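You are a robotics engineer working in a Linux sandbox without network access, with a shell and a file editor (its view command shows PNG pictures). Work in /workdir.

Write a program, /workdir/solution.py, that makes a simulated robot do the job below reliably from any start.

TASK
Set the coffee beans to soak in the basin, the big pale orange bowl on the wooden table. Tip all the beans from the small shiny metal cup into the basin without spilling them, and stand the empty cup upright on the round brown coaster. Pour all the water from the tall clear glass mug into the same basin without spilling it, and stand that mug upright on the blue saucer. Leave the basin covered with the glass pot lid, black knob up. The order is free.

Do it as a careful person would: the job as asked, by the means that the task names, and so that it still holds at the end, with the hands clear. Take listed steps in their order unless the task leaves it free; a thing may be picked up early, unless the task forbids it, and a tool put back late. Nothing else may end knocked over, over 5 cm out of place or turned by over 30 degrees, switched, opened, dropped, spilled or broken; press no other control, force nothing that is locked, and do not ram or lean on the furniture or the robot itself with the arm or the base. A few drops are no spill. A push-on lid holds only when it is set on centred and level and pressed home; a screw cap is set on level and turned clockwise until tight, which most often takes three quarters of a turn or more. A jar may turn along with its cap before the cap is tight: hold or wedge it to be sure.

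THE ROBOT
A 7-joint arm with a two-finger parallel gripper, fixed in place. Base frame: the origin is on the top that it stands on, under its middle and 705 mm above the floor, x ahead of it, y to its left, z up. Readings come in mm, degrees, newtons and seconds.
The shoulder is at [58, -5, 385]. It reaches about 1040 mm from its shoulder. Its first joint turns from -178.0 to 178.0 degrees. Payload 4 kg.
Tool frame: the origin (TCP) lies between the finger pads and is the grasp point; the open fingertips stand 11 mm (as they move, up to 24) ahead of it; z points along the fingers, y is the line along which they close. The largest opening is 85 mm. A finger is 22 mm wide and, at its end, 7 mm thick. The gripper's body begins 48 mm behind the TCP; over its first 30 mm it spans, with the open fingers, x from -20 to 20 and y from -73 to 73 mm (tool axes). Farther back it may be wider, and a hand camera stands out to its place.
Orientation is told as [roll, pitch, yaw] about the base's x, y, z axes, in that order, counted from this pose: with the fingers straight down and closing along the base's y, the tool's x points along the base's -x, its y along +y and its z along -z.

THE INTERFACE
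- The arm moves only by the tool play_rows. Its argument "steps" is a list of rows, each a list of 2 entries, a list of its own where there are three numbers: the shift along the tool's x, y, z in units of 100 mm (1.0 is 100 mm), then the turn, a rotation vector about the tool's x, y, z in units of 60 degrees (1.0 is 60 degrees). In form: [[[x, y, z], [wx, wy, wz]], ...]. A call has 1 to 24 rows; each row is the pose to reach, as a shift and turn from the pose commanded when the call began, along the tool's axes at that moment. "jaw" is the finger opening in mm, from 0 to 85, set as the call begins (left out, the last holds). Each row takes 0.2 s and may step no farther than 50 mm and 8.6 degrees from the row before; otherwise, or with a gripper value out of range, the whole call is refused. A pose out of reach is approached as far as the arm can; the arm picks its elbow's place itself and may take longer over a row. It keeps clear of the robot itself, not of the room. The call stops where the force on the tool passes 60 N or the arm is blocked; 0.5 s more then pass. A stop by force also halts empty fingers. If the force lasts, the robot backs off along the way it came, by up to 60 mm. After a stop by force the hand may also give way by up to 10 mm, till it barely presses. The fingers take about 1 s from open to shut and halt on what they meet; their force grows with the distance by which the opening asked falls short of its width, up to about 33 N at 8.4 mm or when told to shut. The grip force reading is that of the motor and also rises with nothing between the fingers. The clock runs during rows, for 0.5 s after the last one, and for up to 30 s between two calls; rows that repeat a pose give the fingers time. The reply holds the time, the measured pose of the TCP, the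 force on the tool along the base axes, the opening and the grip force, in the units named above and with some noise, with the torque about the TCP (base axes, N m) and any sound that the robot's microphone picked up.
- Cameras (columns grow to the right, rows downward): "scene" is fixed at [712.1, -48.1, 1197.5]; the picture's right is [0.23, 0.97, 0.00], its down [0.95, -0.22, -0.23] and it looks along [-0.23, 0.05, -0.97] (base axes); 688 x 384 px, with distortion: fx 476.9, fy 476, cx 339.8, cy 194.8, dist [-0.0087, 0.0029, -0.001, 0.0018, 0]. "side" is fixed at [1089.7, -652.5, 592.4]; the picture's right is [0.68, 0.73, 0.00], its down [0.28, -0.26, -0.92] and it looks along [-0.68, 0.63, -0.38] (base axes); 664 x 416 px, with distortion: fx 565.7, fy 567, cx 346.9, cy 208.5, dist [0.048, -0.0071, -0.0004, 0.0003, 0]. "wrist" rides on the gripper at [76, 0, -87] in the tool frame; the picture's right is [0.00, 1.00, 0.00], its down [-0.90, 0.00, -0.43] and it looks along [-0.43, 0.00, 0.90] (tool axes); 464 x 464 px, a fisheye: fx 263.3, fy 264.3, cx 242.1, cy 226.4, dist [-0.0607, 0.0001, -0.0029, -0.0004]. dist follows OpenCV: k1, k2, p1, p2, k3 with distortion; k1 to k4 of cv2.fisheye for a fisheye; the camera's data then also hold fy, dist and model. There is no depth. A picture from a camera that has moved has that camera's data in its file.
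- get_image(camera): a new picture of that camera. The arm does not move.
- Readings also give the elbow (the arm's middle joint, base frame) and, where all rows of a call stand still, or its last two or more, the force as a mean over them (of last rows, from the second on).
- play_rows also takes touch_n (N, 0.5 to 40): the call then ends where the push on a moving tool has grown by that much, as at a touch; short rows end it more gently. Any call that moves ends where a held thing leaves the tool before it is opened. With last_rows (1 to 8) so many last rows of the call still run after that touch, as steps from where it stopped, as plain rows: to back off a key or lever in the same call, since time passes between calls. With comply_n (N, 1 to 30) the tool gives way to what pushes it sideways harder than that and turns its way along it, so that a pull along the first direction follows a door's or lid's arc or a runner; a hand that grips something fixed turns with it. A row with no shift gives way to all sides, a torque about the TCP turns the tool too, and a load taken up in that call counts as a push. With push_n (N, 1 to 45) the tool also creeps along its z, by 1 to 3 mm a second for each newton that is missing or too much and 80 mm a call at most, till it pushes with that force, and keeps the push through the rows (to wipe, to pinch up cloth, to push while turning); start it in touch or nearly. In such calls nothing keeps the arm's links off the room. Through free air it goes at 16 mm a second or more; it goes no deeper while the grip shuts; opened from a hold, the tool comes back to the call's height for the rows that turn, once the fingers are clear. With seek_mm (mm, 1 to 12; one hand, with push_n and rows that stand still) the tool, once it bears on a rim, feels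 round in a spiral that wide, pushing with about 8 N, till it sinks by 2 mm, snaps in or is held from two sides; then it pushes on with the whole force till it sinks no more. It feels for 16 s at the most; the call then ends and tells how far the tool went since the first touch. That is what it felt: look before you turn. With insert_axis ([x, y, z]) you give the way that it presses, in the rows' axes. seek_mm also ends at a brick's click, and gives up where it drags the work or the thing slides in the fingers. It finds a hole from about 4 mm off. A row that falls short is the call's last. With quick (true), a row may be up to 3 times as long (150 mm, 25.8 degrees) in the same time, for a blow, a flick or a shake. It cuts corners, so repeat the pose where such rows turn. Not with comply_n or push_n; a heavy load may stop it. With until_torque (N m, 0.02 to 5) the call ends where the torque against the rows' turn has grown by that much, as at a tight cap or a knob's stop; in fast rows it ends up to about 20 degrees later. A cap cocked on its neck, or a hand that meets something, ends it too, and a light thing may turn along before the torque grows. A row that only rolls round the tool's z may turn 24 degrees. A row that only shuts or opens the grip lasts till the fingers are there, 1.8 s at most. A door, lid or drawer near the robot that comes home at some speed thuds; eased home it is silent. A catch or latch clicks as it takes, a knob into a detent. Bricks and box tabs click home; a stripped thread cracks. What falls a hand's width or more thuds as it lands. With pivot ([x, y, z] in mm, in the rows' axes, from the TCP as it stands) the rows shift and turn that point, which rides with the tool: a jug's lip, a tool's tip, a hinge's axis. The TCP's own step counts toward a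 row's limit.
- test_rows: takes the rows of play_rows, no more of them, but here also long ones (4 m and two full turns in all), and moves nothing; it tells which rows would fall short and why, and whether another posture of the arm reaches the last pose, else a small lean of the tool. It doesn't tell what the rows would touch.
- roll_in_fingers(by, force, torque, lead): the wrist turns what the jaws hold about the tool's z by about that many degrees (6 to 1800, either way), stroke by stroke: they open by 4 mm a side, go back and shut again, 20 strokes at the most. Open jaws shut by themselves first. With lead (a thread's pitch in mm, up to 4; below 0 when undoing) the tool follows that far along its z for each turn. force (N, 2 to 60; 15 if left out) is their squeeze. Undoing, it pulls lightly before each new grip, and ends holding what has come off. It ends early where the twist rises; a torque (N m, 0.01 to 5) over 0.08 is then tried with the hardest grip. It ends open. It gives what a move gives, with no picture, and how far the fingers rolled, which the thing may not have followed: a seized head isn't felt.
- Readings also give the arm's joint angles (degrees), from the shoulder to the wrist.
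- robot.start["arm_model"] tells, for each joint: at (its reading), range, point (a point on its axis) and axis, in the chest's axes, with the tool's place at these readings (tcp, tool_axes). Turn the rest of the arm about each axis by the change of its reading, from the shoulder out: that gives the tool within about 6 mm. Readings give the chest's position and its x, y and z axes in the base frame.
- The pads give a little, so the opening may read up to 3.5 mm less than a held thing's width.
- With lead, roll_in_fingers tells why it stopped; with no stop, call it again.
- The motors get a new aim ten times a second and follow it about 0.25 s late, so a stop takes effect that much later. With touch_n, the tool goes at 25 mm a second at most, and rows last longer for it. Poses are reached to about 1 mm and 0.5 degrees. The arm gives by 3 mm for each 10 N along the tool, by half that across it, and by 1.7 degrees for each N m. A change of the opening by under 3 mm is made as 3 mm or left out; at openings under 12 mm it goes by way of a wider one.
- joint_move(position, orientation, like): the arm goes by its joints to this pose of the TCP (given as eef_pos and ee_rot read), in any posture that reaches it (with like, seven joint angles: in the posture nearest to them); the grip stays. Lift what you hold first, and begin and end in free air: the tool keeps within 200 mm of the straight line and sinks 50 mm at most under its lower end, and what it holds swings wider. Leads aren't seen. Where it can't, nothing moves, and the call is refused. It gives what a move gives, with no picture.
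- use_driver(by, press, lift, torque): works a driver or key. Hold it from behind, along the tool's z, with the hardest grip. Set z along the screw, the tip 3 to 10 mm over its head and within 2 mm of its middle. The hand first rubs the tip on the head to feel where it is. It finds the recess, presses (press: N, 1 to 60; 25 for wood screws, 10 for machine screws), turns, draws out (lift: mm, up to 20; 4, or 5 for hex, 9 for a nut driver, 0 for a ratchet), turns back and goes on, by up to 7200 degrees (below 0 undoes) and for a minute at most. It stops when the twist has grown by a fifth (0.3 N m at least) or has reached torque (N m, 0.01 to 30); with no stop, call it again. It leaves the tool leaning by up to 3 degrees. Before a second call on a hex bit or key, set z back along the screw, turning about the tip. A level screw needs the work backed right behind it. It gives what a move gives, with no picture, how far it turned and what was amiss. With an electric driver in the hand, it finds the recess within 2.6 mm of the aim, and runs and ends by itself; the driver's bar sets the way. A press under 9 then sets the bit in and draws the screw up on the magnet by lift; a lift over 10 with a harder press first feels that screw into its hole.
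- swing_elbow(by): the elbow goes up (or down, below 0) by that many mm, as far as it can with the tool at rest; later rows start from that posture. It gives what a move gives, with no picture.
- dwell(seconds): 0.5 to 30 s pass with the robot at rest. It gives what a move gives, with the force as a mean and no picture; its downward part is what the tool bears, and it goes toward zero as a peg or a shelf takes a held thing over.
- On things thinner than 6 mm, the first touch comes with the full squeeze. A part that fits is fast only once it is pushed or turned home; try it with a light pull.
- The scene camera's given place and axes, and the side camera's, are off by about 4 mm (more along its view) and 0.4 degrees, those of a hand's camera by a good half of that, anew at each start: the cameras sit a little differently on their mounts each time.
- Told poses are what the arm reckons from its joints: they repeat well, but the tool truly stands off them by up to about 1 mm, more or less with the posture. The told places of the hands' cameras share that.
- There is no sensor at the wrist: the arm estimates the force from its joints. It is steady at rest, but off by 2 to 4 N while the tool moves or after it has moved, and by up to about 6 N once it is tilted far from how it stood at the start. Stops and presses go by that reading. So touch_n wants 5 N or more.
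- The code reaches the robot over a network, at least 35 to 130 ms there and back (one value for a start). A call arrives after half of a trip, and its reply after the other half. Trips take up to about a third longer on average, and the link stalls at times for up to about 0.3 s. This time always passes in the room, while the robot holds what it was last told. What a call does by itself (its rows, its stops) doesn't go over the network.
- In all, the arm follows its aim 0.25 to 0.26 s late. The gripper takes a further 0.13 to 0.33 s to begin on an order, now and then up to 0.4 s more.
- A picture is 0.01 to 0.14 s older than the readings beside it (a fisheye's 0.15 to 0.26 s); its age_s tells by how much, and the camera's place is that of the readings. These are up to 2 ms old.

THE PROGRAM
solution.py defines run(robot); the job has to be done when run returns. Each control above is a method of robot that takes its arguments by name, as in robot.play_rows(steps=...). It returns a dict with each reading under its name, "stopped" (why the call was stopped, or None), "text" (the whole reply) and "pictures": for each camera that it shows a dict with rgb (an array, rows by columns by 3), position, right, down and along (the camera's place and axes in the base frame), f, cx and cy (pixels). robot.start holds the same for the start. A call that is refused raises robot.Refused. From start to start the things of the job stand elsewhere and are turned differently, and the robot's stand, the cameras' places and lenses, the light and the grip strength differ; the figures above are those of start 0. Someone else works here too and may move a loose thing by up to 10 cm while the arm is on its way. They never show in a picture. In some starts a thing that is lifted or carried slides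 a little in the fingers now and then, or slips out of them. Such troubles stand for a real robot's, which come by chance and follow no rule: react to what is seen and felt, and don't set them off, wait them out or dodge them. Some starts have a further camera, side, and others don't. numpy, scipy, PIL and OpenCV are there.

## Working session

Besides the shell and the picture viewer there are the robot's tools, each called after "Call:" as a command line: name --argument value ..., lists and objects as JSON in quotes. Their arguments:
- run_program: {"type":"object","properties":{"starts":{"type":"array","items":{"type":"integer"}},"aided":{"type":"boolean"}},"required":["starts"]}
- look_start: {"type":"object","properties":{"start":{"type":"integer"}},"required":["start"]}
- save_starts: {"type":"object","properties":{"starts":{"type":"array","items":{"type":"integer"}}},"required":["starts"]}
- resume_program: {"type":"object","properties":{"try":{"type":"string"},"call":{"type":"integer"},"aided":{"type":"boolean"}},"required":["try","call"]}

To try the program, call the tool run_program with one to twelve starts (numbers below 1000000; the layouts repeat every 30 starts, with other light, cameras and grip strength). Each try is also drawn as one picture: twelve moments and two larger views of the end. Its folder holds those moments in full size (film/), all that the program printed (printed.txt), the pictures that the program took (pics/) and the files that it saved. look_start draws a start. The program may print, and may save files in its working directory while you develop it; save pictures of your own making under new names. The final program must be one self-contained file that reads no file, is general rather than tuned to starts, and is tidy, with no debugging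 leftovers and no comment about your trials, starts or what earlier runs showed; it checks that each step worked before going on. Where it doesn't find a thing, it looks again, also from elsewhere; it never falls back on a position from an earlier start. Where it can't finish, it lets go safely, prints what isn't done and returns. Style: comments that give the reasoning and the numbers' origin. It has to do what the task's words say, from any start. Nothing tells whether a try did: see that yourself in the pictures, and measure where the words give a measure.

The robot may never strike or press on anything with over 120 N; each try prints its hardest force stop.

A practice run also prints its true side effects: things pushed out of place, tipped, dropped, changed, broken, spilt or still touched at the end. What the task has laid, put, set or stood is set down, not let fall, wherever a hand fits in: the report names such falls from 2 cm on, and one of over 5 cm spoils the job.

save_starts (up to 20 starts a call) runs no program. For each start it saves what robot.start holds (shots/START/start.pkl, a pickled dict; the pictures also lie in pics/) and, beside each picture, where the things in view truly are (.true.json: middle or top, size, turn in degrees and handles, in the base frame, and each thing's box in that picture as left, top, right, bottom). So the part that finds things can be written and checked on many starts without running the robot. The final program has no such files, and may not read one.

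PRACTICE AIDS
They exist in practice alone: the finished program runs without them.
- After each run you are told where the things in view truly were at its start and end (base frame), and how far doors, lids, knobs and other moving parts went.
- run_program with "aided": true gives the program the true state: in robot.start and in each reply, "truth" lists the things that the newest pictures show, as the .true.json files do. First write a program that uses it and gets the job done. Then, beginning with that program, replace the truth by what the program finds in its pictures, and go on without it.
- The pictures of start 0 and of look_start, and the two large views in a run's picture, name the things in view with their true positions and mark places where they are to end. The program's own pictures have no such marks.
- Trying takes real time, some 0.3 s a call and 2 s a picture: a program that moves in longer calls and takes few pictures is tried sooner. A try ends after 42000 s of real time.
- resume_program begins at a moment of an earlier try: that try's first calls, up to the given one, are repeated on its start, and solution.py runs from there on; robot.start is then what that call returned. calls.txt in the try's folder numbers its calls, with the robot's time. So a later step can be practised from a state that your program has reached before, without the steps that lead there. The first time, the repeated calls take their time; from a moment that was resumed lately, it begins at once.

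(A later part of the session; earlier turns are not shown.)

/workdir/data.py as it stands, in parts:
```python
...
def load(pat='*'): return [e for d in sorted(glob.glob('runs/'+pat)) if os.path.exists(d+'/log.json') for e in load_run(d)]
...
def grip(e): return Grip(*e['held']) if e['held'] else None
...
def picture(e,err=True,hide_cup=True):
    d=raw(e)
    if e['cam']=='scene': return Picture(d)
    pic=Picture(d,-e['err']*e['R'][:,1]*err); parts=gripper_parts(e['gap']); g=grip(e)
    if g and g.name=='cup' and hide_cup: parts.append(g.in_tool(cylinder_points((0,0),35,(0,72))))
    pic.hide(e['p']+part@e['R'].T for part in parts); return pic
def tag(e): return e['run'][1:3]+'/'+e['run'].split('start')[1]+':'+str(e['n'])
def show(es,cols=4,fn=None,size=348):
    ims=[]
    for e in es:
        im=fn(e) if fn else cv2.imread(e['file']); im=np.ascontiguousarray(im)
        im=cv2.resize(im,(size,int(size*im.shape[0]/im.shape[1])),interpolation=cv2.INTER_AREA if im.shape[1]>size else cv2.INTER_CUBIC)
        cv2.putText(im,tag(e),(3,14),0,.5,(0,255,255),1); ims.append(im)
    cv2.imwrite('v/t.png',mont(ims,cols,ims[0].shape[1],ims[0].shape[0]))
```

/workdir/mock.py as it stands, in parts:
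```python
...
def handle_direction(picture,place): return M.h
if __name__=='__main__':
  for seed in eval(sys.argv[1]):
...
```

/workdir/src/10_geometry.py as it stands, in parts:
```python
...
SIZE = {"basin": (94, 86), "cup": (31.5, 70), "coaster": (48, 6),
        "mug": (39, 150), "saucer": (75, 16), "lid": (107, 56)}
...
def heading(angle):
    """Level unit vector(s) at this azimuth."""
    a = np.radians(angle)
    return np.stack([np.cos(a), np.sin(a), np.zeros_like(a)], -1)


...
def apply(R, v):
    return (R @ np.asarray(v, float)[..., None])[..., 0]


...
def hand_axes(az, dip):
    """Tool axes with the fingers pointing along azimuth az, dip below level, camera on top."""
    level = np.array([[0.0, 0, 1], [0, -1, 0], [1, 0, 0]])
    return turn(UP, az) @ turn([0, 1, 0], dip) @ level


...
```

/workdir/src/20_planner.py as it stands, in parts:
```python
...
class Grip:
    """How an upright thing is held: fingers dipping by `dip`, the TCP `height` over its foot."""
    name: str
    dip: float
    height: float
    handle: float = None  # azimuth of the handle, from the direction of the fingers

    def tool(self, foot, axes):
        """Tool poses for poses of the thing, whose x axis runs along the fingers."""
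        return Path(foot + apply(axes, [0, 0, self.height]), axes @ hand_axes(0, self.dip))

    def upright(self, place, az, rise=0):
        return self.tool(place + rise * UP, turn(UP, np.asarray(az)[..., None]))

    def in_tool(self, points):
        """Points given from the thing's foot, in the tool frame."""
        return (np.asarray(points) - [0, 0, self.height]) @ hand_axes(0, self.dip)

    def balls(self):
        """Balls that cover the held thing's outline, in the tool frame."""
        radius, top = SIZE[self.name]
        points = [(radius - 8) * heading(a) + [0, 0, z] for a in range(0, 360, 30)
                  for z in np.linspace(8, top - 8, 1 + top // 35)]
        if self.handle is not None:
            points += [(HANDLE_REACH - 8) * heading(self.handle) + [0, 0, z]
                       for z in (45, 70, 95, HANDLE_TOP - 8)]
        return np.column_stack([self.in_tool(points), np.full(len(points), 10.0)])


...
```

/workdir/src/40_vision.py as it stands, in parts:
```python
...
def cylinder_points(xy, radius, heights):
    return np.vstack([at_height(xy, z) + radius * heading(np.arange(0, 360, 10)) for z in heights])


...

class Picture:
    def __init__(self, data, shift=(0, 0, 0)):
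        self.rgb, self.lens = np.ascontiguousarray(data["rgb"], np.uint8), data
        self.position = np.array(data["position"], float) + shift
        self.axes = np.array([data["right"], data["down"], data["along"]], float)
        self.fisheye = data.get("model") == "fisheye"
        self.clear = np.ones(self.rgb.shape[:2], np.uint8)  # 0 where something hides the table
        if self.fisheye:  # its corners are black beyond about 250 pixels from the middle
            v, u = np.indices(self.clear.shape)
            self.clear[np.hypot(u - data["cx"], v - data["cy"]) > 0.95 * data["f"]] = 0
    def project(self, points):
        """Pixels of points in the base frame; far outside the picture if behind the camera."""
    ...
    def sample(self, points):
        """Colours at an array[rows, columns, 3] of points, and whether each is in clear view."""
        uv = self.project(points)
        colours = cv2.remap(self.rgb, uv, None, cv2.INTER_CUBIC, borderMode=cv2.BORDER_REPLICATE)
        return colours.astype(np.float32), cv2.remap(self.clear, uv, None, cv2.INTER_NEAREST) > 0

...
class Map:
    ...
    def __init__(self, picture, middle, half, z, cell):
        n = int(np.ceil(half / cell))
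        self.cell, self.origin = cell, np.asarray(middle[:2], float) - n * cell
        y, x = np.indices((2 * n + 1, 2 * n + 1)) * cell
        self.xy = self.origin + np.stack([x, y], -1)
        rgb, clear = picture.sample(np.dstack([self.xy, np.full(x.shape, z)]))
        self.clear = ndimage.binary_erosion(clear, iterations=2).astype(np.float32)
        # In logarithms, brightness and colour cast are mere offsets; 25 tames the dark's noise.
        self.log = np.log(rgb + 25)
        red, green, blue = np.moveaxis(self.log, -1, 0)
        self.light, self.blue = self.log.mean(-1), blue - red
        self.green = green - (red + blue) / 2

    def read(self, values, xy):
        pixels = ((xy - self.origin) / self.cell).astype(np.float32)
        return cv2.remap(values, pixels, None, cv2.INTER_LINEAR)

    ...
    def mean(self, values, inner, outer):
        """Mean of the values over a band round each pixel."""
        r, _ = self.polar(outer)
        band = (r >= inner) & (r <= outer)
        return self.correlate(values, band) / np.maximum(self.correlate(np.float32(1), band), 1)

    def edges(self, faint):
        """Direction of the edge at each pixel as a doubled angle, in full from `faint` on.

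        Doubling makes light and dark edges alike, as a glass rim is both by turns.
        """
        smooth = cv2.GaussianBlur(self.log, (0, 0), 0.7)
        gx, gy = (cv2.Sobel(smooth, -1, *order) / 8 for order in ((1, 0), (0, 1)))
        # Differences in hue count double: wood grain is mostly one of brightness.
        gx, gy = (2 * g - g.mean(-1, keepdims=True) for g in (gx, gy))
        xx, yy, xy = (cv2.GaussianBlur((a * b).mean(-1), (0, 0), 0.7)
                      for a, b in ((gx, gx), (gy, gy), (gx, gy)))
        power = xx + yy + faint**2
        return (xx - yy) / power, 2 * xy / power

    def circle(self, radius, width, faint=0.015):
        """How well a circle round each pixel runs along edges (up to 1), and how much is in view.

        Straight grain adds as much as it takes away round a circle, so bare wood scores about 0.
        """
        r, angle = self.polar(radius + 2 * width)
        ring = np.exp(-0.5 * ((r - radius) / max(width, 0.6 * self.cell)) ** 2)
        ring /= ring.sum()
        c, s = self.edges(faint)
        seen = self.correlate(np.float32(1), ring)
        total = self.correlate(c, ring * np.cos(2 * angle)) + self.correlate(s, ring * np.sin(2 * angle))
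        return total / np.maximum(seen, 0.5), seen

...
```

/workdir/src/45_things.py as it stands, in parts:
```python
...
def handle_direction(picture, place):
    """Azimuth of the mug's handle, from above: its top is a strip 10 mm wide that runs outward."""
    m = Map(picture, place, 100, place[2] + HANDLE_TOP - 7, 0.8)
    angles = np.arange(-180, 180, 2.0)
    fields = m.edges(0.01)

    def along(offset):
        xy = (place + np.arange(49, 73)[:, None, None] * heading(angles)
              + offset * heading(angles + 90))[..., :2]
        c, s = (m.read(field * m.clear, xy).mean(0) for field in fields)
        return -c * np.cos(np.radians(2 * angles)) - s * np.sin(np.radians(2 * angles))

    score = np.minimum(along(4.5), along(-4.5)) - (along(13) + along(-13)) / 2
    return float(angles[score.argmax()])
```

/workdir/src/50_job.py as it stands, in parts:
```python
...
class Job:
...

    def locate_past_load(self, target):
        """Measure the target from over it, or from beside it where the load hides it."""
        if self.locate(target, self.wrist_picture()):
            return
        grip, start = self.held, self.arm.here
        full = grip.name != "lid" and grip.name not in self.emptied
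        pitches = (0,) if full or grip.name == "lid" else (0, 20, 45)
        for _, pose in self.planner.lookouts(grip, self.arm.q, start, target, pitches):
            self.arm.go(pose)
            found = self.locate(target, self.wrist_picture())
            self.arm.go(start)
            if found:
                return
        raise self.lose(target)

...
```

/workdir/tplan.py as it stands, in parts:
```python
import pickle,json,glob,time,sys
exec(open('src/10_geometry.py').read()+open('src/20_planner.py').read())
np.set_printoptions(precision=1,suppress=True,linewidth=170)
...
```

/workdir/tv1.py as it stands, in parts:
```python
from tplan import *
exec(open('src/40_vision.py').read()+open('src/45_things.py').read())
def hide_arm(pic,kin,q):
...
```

View /workdir/v/t.png

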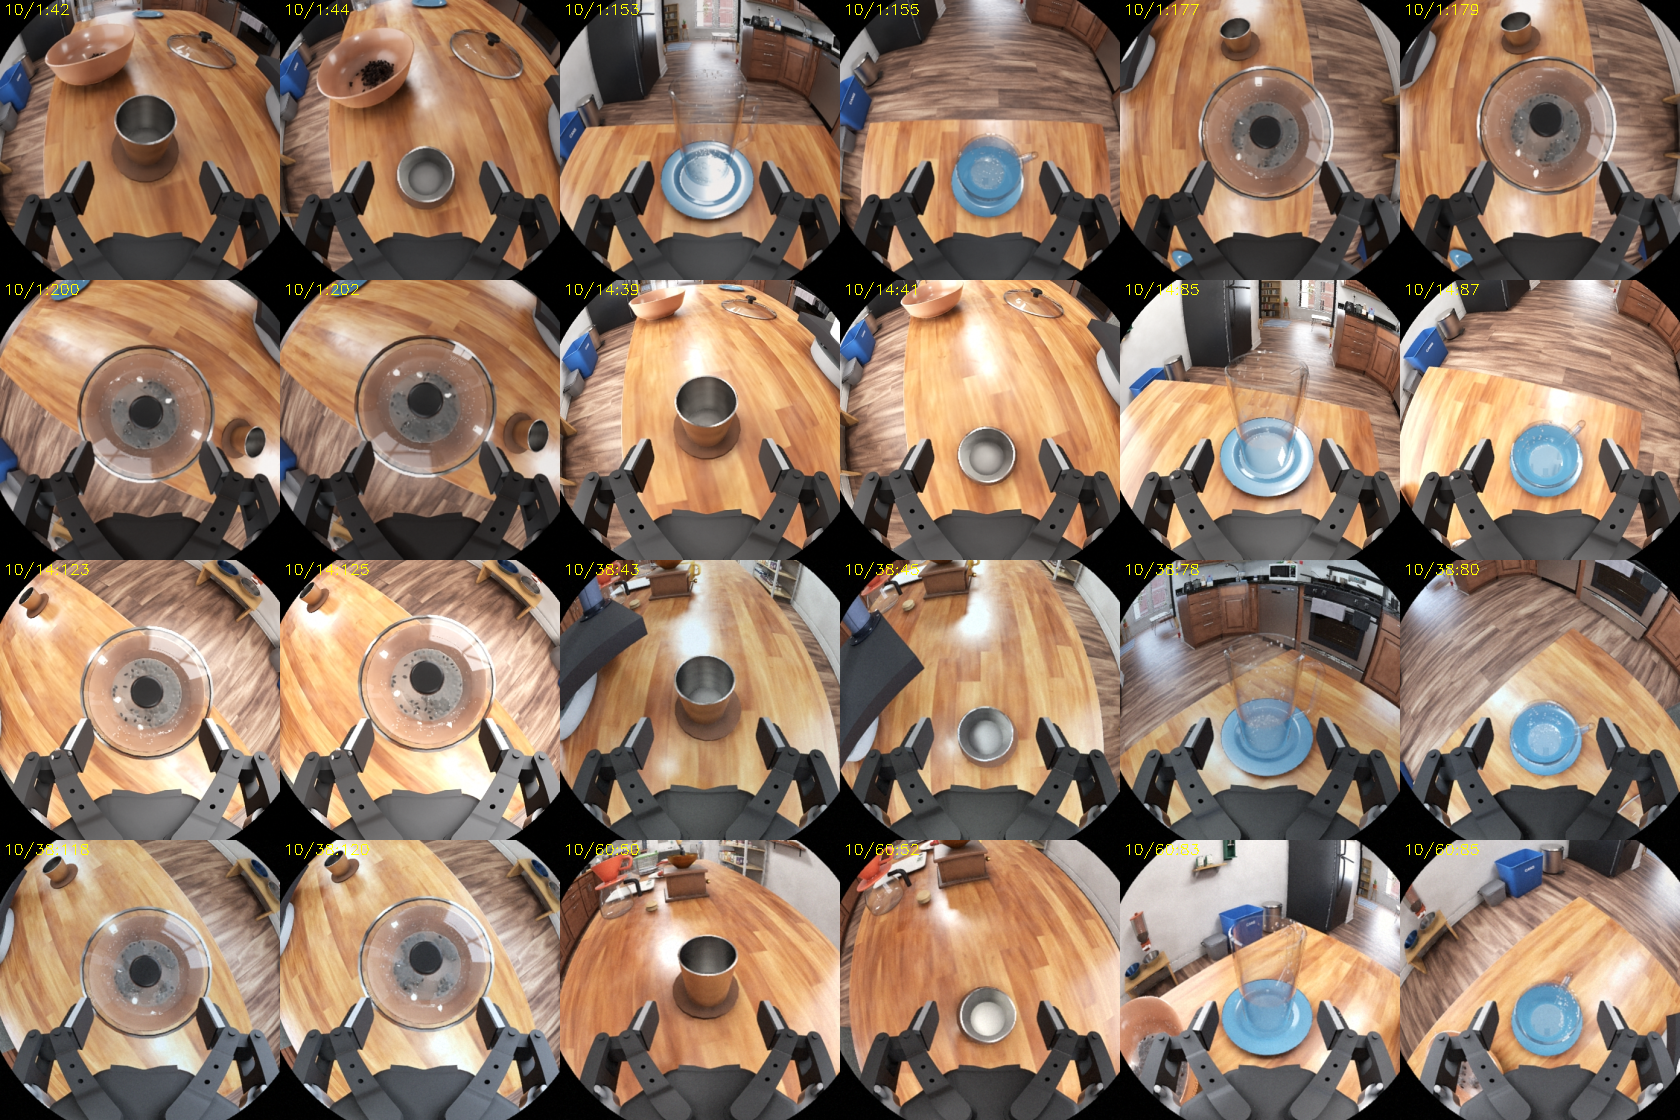

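```bash
cd /workdir; python3 - <<'E'
import re
p='src/20_planner.py'; s=open(p).read()
s=s.replace('''    handle: float = None  # azimuth of the handle, from the direction of the fingers
''','''    handle: float = None  # azimuth of the handle, from the direction of the fingers
    ahead: float = 0.0  # how far the TCP lies beyond the thing's axis
''')
s=s.replace("apply(axes, [0, 0, self.height])","apply(axes, [self.ahead, 0, self.height])")
s=s.replace("(np.asarray(points) - [0, 0, self.height])","(np.asarray(points) - [self.ahead, 0, self.height])")
open(p,'w').write(s)
p='src/40_vision.py'; s=open(p).read()
old=s[s.index("    def edges(self, faint):"):s.index("    def circle(self")]
s=s.replace(old,"")
s=s.replace('''class Picture:
''','''def logarithm(rgb):
    """In logarithms, brightness and colour cast are mere offsets; 25 tames the dark's noise."""
    return np.log(rgb.astype(np.float32) + 25)


def edges(log, faint):
    """Direction of the edge at each pixel as a doubled angle, in full from `faint` on.

    Doubling makes light and dark edges alike, as a glass rim is both by turns.
    """
    smooth = cv2.GaussianBlur(log, (0, 0), 0.7)
    gx, gy = (cv2.Sobel(smooth, -1, *order) / 8 for order in ((1, 0), (0, 1)))
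    # Differences in hue count double: wood grain is mostly one of brightness.
    gx, gy = (2 * g - g.mean(-1, keepdims=True) for g in (gx, gy))
    xx, yy, xy = (cv2.GaussianBlur((a * b).mean(-1), (0, 0), 0.7)
                  for a, b in ((gx, gx), (gy, gy), (gx, gy)))
    power = xx + yy + faint**2
    return (xx - yy) / power, 2 * xy / power


class Picture:
''')
s=s.replace('''        # In logarithms, brightness and colour cast are mere offsets; 25 tames the dark's noise.
        self.log = np.log(rgb + 25)
''','''        self.log = logarithm(rgb)
''')
s=s.replace("return colours.astype(np.float32), cv2","return colours, cv2")
s=s.replace("c, s = self.edges(faint)","c, s = edges(self.log, faint)")
open(p,'w').write(s)
p='src/45_things.py'; s=open(p).read()
s=s.replace("m.edges(0.01)","edges(m.log, 0.01)")
open(p,'w').write(s)
E
cat > t3.py <<'E'
from data import *
D=load()
RIM={'cup':((29.5,31.5),70),'mug':((36,39),150),'lid':((104,107),4)}
def fit_grip(picture,p,R,grip,faint=.015,dbg=False):
    radii,top=RIM[grip.name]
    angles=np.arange(0,360,5.0)
    field=np.dstack(edges(logarithm(picture.rgb),faint))*picture.clear[...,None]
    best=np.r_[grip.in_tool([0,0,top]),grip.dip]
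    for span,blur in (((16,4,16,24),4),((3,1.5,3,4),1.5),((1,.6,1,1.2),1)):
        f=cv2.GaussianBlur(field,(0,0),blur)
        n=(15,3,15,13) if blur>3 else (7,5,7,7)
        g=best+np.array(list(itertools.product(*(np.linspace(-s,s,k) for s,k in zip(span,n)))))
        H=hand_axes(0,g[:,3]); score=0
        for r in radii:
            uv=picture.project(p+(g[:,None,:3]+(r*heading(angles))@H)@R.T)
            t=np.roll(uv,-1,1)-np.roll(uv,1,1); a=2*np.arctan2(t[...,0],-t[...,1])
            v=cv2.remap(f,uv,None,cv2.INTER_LINEAR)
            score=score+(v[...,0]*np.cos(a)+v[...,1]*np.sin(a)).mean(1)/len(radii)
        best=g[score.argmax()]
    x,y,z=hand_axes(0,best[3])@best[:3]
    return score.max(),replace(grip,dip=best[3],ahead=-x,height=top-z),y
if __name__=='__main__':
  nm=sys.argv[1]; ims={}
  for e in D:
    if e['cam']=='wrist' and e['held'] and e['held'][0]==nm and e['who'][1]!='locate_past_load':
        g=grip(e); pic=picture(e,hide_cup=False); t0=time.time(); sc,f,y=fit_grip(pic,e['p'],e['R'],g)
        t=e['truth'][nm]; A=e['R']@hand_axes(0,f.dip).T
        c=np.array([-f.ahead,0,SIZE[nm][1]/2-f.height])+(19.5*heading(g.handle) if nm=='mug' else 0)
        err=(e['p']+A@c-t['centre'])@A
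        print(tag(e),e['who'][1][:8],nm in e['seen'],'score %.2f  ddip %5.1f ahead %5.1f dh %5.1f y %4.1f | tilt fit %5.1f true %3d err'%(sc,f.dip-g.dip,f.ahead,f.height-g.height,y,np.degrees(np.arccos(A[2,2])),t['tilt']),err,'%.1fs'%(time.time()-t0))
E
OMP_NUM_THREADS=1 python3 t3.py cup > o1.txt & OMP_NUM_THREADS=1 python3 t3.py mug > o2.txt; wait; cat o1.txt o2.txt
```

```text
10/1:15 grasp True score 0.52  ddip -27.6 ahead  -4.6 dh  -2.1 y  0.0 | tilt fit  27.8 true   0 err [1.  1.  0.7] 0.3s
10/1:17 check_gr True score 0.51  ddip -23.1 ahead  -4.8 dh  -1.1 y  0.3 | tilt fit  23.3 true   0 err [ 1.4  0.7 -0.1] 0.2s
10/1:20 check_gr True score 0.51  ddip -24.9 ahead  -6.3 dh   0.2 y -1.8 | tilt fit  25.5 true   0 err [ 2.8  0.1 -1.6] 0.2s
10/1:23 pour True score 0.49  ddip -21.9 ahead  -6.6 dh   2.7 y -0.3 | tilt fit  69.4 true  50 err [ 3.   0.1 -4.1] 0.2s
10/1:28 check_gr True score 0.42  ddip -12.4 ahead  -3.1 dh   3.4 y -0.5 | tilt fit 140.4 true 130 err [ 0.3  0.4 -3.5] 0.2s
10/1:30 check_gr True score 0.49  ddip -29.2 ahead  -4.7 dh  -1.8 y -0.2 | tilt fit  29.3 true   0 err [1.  0.5 0.1] 0.1s
10/1:33 check_gr True score 0.45  ddip -14.7 ahead   0.5 dh  -2.9 y -1.4 | tilt fit  14.8 true   0 err [-4.   0.7  2. ] 0.2s
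10/14:12 grasp True score 0.50  ddip -24.9 ahead  -3.6 dh   0.0 y  0.0 | tilt fit  24.9 true   0 err [ 4.9 -0.4  1.2] 0.2s
10/14:14 check_gr True score 0.50  ddip -24.4 ahead  -1.7 dh  -1.4 y  0.8 | tilt fit  24.5 true   0 err [ 3.2 -0.4  2.3] 0.2s
10/14:17 check_gr True score 0.48  ddip -25.3 ahead  -4.2 dh   0.8 y  1.5 | tilt fit  25.3 true   0 err [ 5.  -0.9 -0.4] 0.2s
10/14:20 pour True score 0.49  ddip -26.7 ahead  -3.6 dh   1.1 y  1.5 | tilt fit  74.0 true  50 err [4.5 0.2 0.4] 0.2s
10/14:25 check_gr True score 0.41  ddip -16.1 ahead   0.9 dh   1.0 y  1.8 | tilt fit 143.3 true 130 err [ 0.  -0.9  0.9] 0.1s
10/14:27 check_gr True score 0.49  ddip -29.2 ahead  -6.8 dh   0.4 y  1.2 | tilt fit  29.0 true   1 err [ 7.6 -0.2  0.2] 0.2s
10/14:30 check_gr True score 0.43  ddip -17.3 ahead   0.5 dh  -1.7 y  0.3 | tilt fit  17.1 true   1 err [1.5 0.2 1.9] 0.2s
10/33:15 grasp True score 0.53  ddip -23.5 ahead  -8.7 dh   5.1 y -0.3 | tilt fit  23.5 true   0 err [ 8.7  0.1 -4.2] 0.2s
10/33:17 check_gr True score 0.52  ddip -23.5 ahead  -8.7 dh   5.1 y  0.7 | tilt fit  23.5 true   0 err [ 8.5 -0.1 -4. ] 0.2s
10/33:20 check_gr True score 0.51  ddip -24.9 ahead  -8.2 dh   4.5 y -0.3 | tilt fit  24.9 true   0 err [ 7.8 -0.4 -3.9] 0.2s
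10/33:23 pour True score 0.47  ddip -24.1 ahead  -8.2 dh   5.9 y  0.0 | tilt fit  74.1 true  50 err [ 7.3  0.2 -5.2] 0.2s
10/33:28 check_gr True score 0.38  ddip -13.2 ahead  -4.6 dh   8.3 y -0.5 | tilt fit 143.0 true 130 err [ 5.9  0.1 -7.6] 0.2s
10/33:30 check_gr True score 0.44  ddip -10.8 ahead  -4.7 dh   5.3 y -0.3 | tilt fit  11.2 true   0 err [ 6.7  0.3 -4.9] 0.2s
10/33:33 check_gr True score 0.42  ddip -10.3 ahead  -4.5 dh   4.8 y -1.2 | tilt fit  10.5 true   0 err [ 6.5  0.4 -4.1] 0.2s
10/38:16 grasp True score 0.51  ddip -25.9 ahead  -7.2 dh   1.6 y  2.5 | tilt fit  26.2 true   0 err [ 7.7  0.6 -0.4] 0.2s
10/38:18 check_gr True score 0.50  ddip -26.3 ahead  -7.4 dh   1.6 y  0.8 | tilt fit  26.6 true   0 err [ 7.2  1.3 -0.9] 0.2s
10/38:21 check_gr True score 0.51  ddip -24.0 ahead  -6.6 dh   0.9 y -0.3 | tilt fit  24.3 true   0 err [ 7.3  0.5 -0.6] 0.2s
10/38:24 pour True score 0.49  ddip -16.9 ahead  -5.7 dh   5.0 y  0.5 | tilt fit  66.8 true  49 err [ 7.2  0.8 -4.2] 0.2s
10/38:29 check_gr True score 0.41  ddip -14.3 ahead  -3.2 dh   4.3 y  0.3 | tilt fit 144.4 true 130 err [ 4.8  1.6 -3.6] 0.2s
10/38:31 check_gr True score 0.49  ddip -29.2 ahead  -6.8 dh   0.0 y  0.3 | tilt fit  29.1 true   0 err [5.8 1.  0.6] 0.2s
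10/38:34 check_gr True score 0.45  ddip -15.9 ahead  -0.7 dh  -1.2 y  0.3 | tilt fit  15.5 true   1 err [1.3 0.8 2.3] 0.2s
10/49:13 grasp True score 0.49  ddip -15.1 ahead  -6.0 dh   4.8 y  0.0 | tilt fit  15.3 true   0 err [ 4.5  0.2 -4.6] 0.2s
10/49:15 check_gr True score 0.49  ddip -16.9 ahead  -3.9 dh   3.1 y -0.8 | tilt fit  17.1 true   0 err [ 2.7 -0.  -3.3] 0.2s
10/49:18 check_gr True score 0.49  ddip -18.5 ahead  -1.3 dh   0.3 y  1.1 | tilt fit  18.6 true   0 err [-0.5 -0.4 -0.8] 0.2s
10/49:21 pour True score 0.48  ddip -29.2 ahead  -6.6 dh   2.3 y  0.9 | tilt fit  76.2 true  50 err [ 3.2  0.5 -2.7] 0.2s
10/49:26 check_gr True score 0.42  ddip -13.7 ahead  -2.5 dh   4.3 y  1.1 | tilt fit 141.1 true 129 err [ 0.7 -0.3 -4.1] 0.2s
10/49:28 check_gr True score 0.46  ddip -12.4 ahead  -3.6 dh   1.4 y  1.1 | tilt fit  12.7 true   0 err [ 2.7 -0.1 -2. ] 0.2s
10/49:31 check_gr True score 0.43  ddip -10.8 ahead  -4.3 dh   4.1 y -0.3 | tilt fit  10.8 true   0 err [ 3.7 -0.2 -3.6] 0.2s
10/60:23 grasp True score 0.48  ddip  -2.3 ahead  -4.7 dh   5.7 y -1.2 | tilt fit   2.2 true   0 err [ 5.1  0.8 -5.8] 0.1s
10/60:25 check_gr True score 0.47  ddip  -0.1 ahead  -4.8 dh   5.9 y -0.8 | tilt fit   0.1 true   0 err [ 5.1  0.2 -5.9] 0.2s
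10/60:28 check_gr True score 0.50  ddip -20.1 ahead -10.2 dh   4.1 y -0.3 | tilt fit  20.2 true   0 err [ 7.8 -0.1 -4. ] 0.1s
10/60:31 pour True score 0.51  ddip -19.5 ahead -10.4 dh   5.9 y  1.1 | tilt fit  67.5 true  50 err [ 8.7 -0.4 -5.8] 0.1s
10/60:36 check_gr True score 0.45  ddip -20.9 ahead  -9.8 dh   4.9 y  1.1 | tilt fit 146.7 true 128 err [ 8.2 -0.9 -7.7] 0.2s
10/60:38 check_gr True score 0.51  ddip -22.3 ahead  -9.5 dh  -0.2 y -1.0 | tilt fit  22.5 true   4 err [ 7.8  0.3 -3.5] 0.1s
10/60:41 check_gr True score 0.56  ddip -21.3 ahead  -8.5 dh  -2.8 y -1.2 | tilt fit  21.4 true   6 err [11.4  0.4 -6.1] 0.1s
10/1:135 check_gr True score 0.83  ddip -19.6 ahead   2.0 dh -16.8 y  0.5 | tilt fit  25.2 true   5 err [-9.7 -0.8 13.5] 0.3s
10/1:138 pour True score 0.42  ddip  29.2 ahead -44.6 dh  -1.5 y -1.5 | tilt fit  20.6 true  39 err [49.4 -0.4  5.2] 0.2s
10/1:142 check_gr True score 0.36  ddip -26.7 ahead  23.1 dh  -1.2 y  5.8 | tilt fit 146.6 true 109 err [-34.2  -1.   -6.2] 0.2s
10/1:144 check_gr True score 0.56  ddip -22.7 ahead   6.3 dh -11.6 y -5.2 | tilt fit  22.8 true  10 err [-15.9  -0.3   5.8] 0.2s
10/1:147 check_gr True score 0.44  ddip -26.7 ahead   6.3 dh   3.2 y -3.5 | tilt fit  26.6 true  10 err [-17.6  -1.1 -10.3] 0.1s
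10/14:64 check_gr True score 0.53  ddip  -0.4 ahead   2.7 dh  -4.5 y  0.0 | tilt fit   0.6 true   0 err [-2.2 -0.7  4.4] 0.2s
10/14:67 check_gr True score 0.56  ddip   3.1 ahead   1.1 dh  -4.6 y -0.3 | tilt fit   3.1 true   0 err [1.7 0.2 4.9] 0.2s
10/14:70 pour True score 0.47  ddip   0.4 ahead   2.8 dh  -3.5 y -0.3 | tilt fit  49.6 true  50 err [-1.3  0.2  3.4] 0.1s
10/14:74 check_gr True score 0.28  ddip -24.9 ahead   7.2 dh  -7.2 y  4.3 | tilt fit 140.6 true 120 err [-11.7  -0.3   2.5] 0.1s
10/14:76 check_gr True score 0.53  ddip   0.0 ahead   1.8 dh  -5.1 y  0.0 | tilt fit   0.2 true   0 err [-0.5 -0.4  5.3] 0.2s
10/14:79 check_gr True score 0.61  ddip -27.6 ahead  22.7 dh  -4.0 y -3.5 | tilt fit  27.8 true   0 err [-28.3  -2.1  -3.3] 0.1s
10/33:55 check_gr True score 0.55  ddip  -0.4 ahead  -4.0 dh  -1.3 y -0.3 | tilt fit   0.4 true   0 err [5.2 0.2 0.8] 0.2s
10/33:58 check_gr True score 0.56  ddip   0.8 ahead  -3.1 dh  -1.0 y -0.7 | tilt fit   0.9 true   0 err [5.3 0.7 0.4] 0.2s
10/33:61 pour True score 0.49  ddip   0.9 ahead  -3.0 dh  -0.1 y -0.2 | tilt fit  49.4 true  50 err [ 4.9 -0.3 -0.1] 0.2s
10/33:65 check_gr True score 0.39  ddip   2.1 ahead  -4.4 dh   1.4 y  0.5 | tilt fit 118.0 true 120 err [ 6.4  0.1 -0.7] 0.2s
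10/33:67 check_gr True score 0.53  ddip   0.9 ahead  -3.7 dh  -1.2 y -1.0 | tilt fit   0.6 true   0 err [5.2 0.1 0.7] 0.2s
10/33:70 check_gr True score 0.55  ddip   2.3 ahead  -6.2 dh  -0.5 y  0.0 | tilt fit   1.9 true   0 err [ 7.4 -0.6  0.3] 0.2s
10/38:57 check_gr True score 0.44  ddip -23.5 ahead  16.6 dh -10.3 y -4.8 | tilt fit  23.6 true   0 err [-22.5  -2.1   8. ] 0.2s
10/38:60 check_gr True score 0.57  ddip -24.0 ahead   9.6 dh  -8.9 y -4.3 | tilt fit  24.1 true   1 err [-16.1  -1.3   8.7] 0.2s
10/38:63 pour True score 0.42  ddip  29.2 ahead -45.0 dh  -1.1 y -2.1 | tilt fit  20.6 true  49 err [55.1 -2.5  0.2] 0.2s
10/38:67 check_gr True score 0.37  ddip   2.7 ahead  -1.2 dh   1.2 y -0.5 | tilt fit 117.2 true 119 err [ 3.4 -1.7 -0.2] 0.2s
10/38:69 check_gr True score 0.59  ddip -22.7 ahead   8.5 dh -11.1 y -4.3 | tilt fit  23.2 true   1 err [-15.5  -1.3  10.1] 0.2s
10/38:72 check_gr True score 0.47  ddip -24.9 ahead   5.9 dh  -7.7 y -4.3 | tilt fit  25.0 true   1 err [-12.8  -1.5   5.5] 0.2s
10/49:62 check_gr True score 0.49  ddip  -0.9 ahead  -1.8 dh  -0.9 y  1.5 | tilt fit   1.1 true   1 err [1.4 0.1 1.4] 0.2s
10/49:65 check_gr True score 0.55  ddip -22.7 ahead  10.9 dh -11.9 y -4.9 | tilt fit  23.4 true   1 err [-15.7  -0.    3.2] 0.2s
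10/49:68 pour True score 0.45  ddip   0.9 ahead  -1.9 dh  -1.1 y  1.8 | tilt fit  49.1 true  49 err [ 1.9 -0.3  1.6] 0.2s
10/49:73 check_gr True score 0.53  ddip   0.4 ahead  -0.6 dh   0.4 y  3.0 | tilt fit 119.8 true 120 err [ 0.8 -0.1 -0.1] 0.2s
10/49:75 check_gr True score 0.50  ddip -22.7 ahead  10.3 dh -11.9 y -5.2 | tilt fit  22.9 true   1 err [-15.9  -0.3   3.1] 0.2s
10/49:78 check_gr True score 0.41  ddip   0.9 ahead  -2.3 dh  -0.9 y -0.5 | tilt fit   0.7 true   1 err [2.3 0.3 1. ] 0.2s
10/60:62 check_gr True score 0.59  ddip -27.1 ahead   8.2 dh  -4.7 y  5.8 | tilt fit  27.1 true   0 err [-15.3  -0.8  -5.7] 0.2s
10/60:65 check_gr True score 0.53  ddip   0.4 ahead  -8.8 dh   2.8 y  0.0 | tilt fit   0.3 true   0 err [ 7.   0.3 -3.7] 0.2s
10/60:68 pour True score 0.43  ddip  -0.1 ahead  -8.4 dh   3.4 y  1.8 | tilt fit  49.8 true  50 err [ 6.7 -0.7 -3.8] 0.2s
10/60:72 check_gr True score 0.35  ddip  -0.4 ahead  -7.4 dh   4.5 y  1.5 | tilt fit 120.1 true 120 err [ 6.  -0.8 -4.7] 0.2s
10/60:74 check_gr True score 0.51  ddip  -0.1 ahead  -8.1 dh   3.0 y  0.3 | tilt fit   0.4 true   0 err [ 6.2 -0.9 -3.8] 0.2s
10/60:77 check_gr True score 0.46  ddip   1.3 ahead  -7.2 dh   3.1 y  0.0 | tilt fit   1.7 true   0 err [ 5.6 -0.5 -3.3] 0.2s
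```

```bash
cd /workdir; cat > t4.py <<'E'
from t3 import *
es=[e for e in D if tag(e) in('10/1:15','10/33:30','10/60:41','10/38:57','10/49:75','10/1:144')]
def fn(e):
    g=grip(e); pic=picture(e,hide_cup=False); sc,f,y=fit_grip(pic,e['p'],e['R'],g)
    im=cv2.resize(cv2.imread(e['file']),None,fx=2,fy=2,interpolation=cv2.INTER_CUBIC); im[cv2.resize(pic.clear,None,fx=2,fy=2)==0]//=2
    radii,top=RIM[g.name]
    for gg,c in((g,(0,255,0)),(f,(0,0,255))):
        for r in radii:
            for u in pic.project(e['p']+gg.in_tool(cylinder_points((0,0),r,(top,)))@e['R'].T): cv2.circle(im,tuple((u*2+.5).round().astype(int).tolist()),2,c,-1)
    return im[200:880,124:804]
show(es,3,fn,size=560)
E
OMP_NUM_THREADS=1 python3 t4.py
```

```text
(no output)
```

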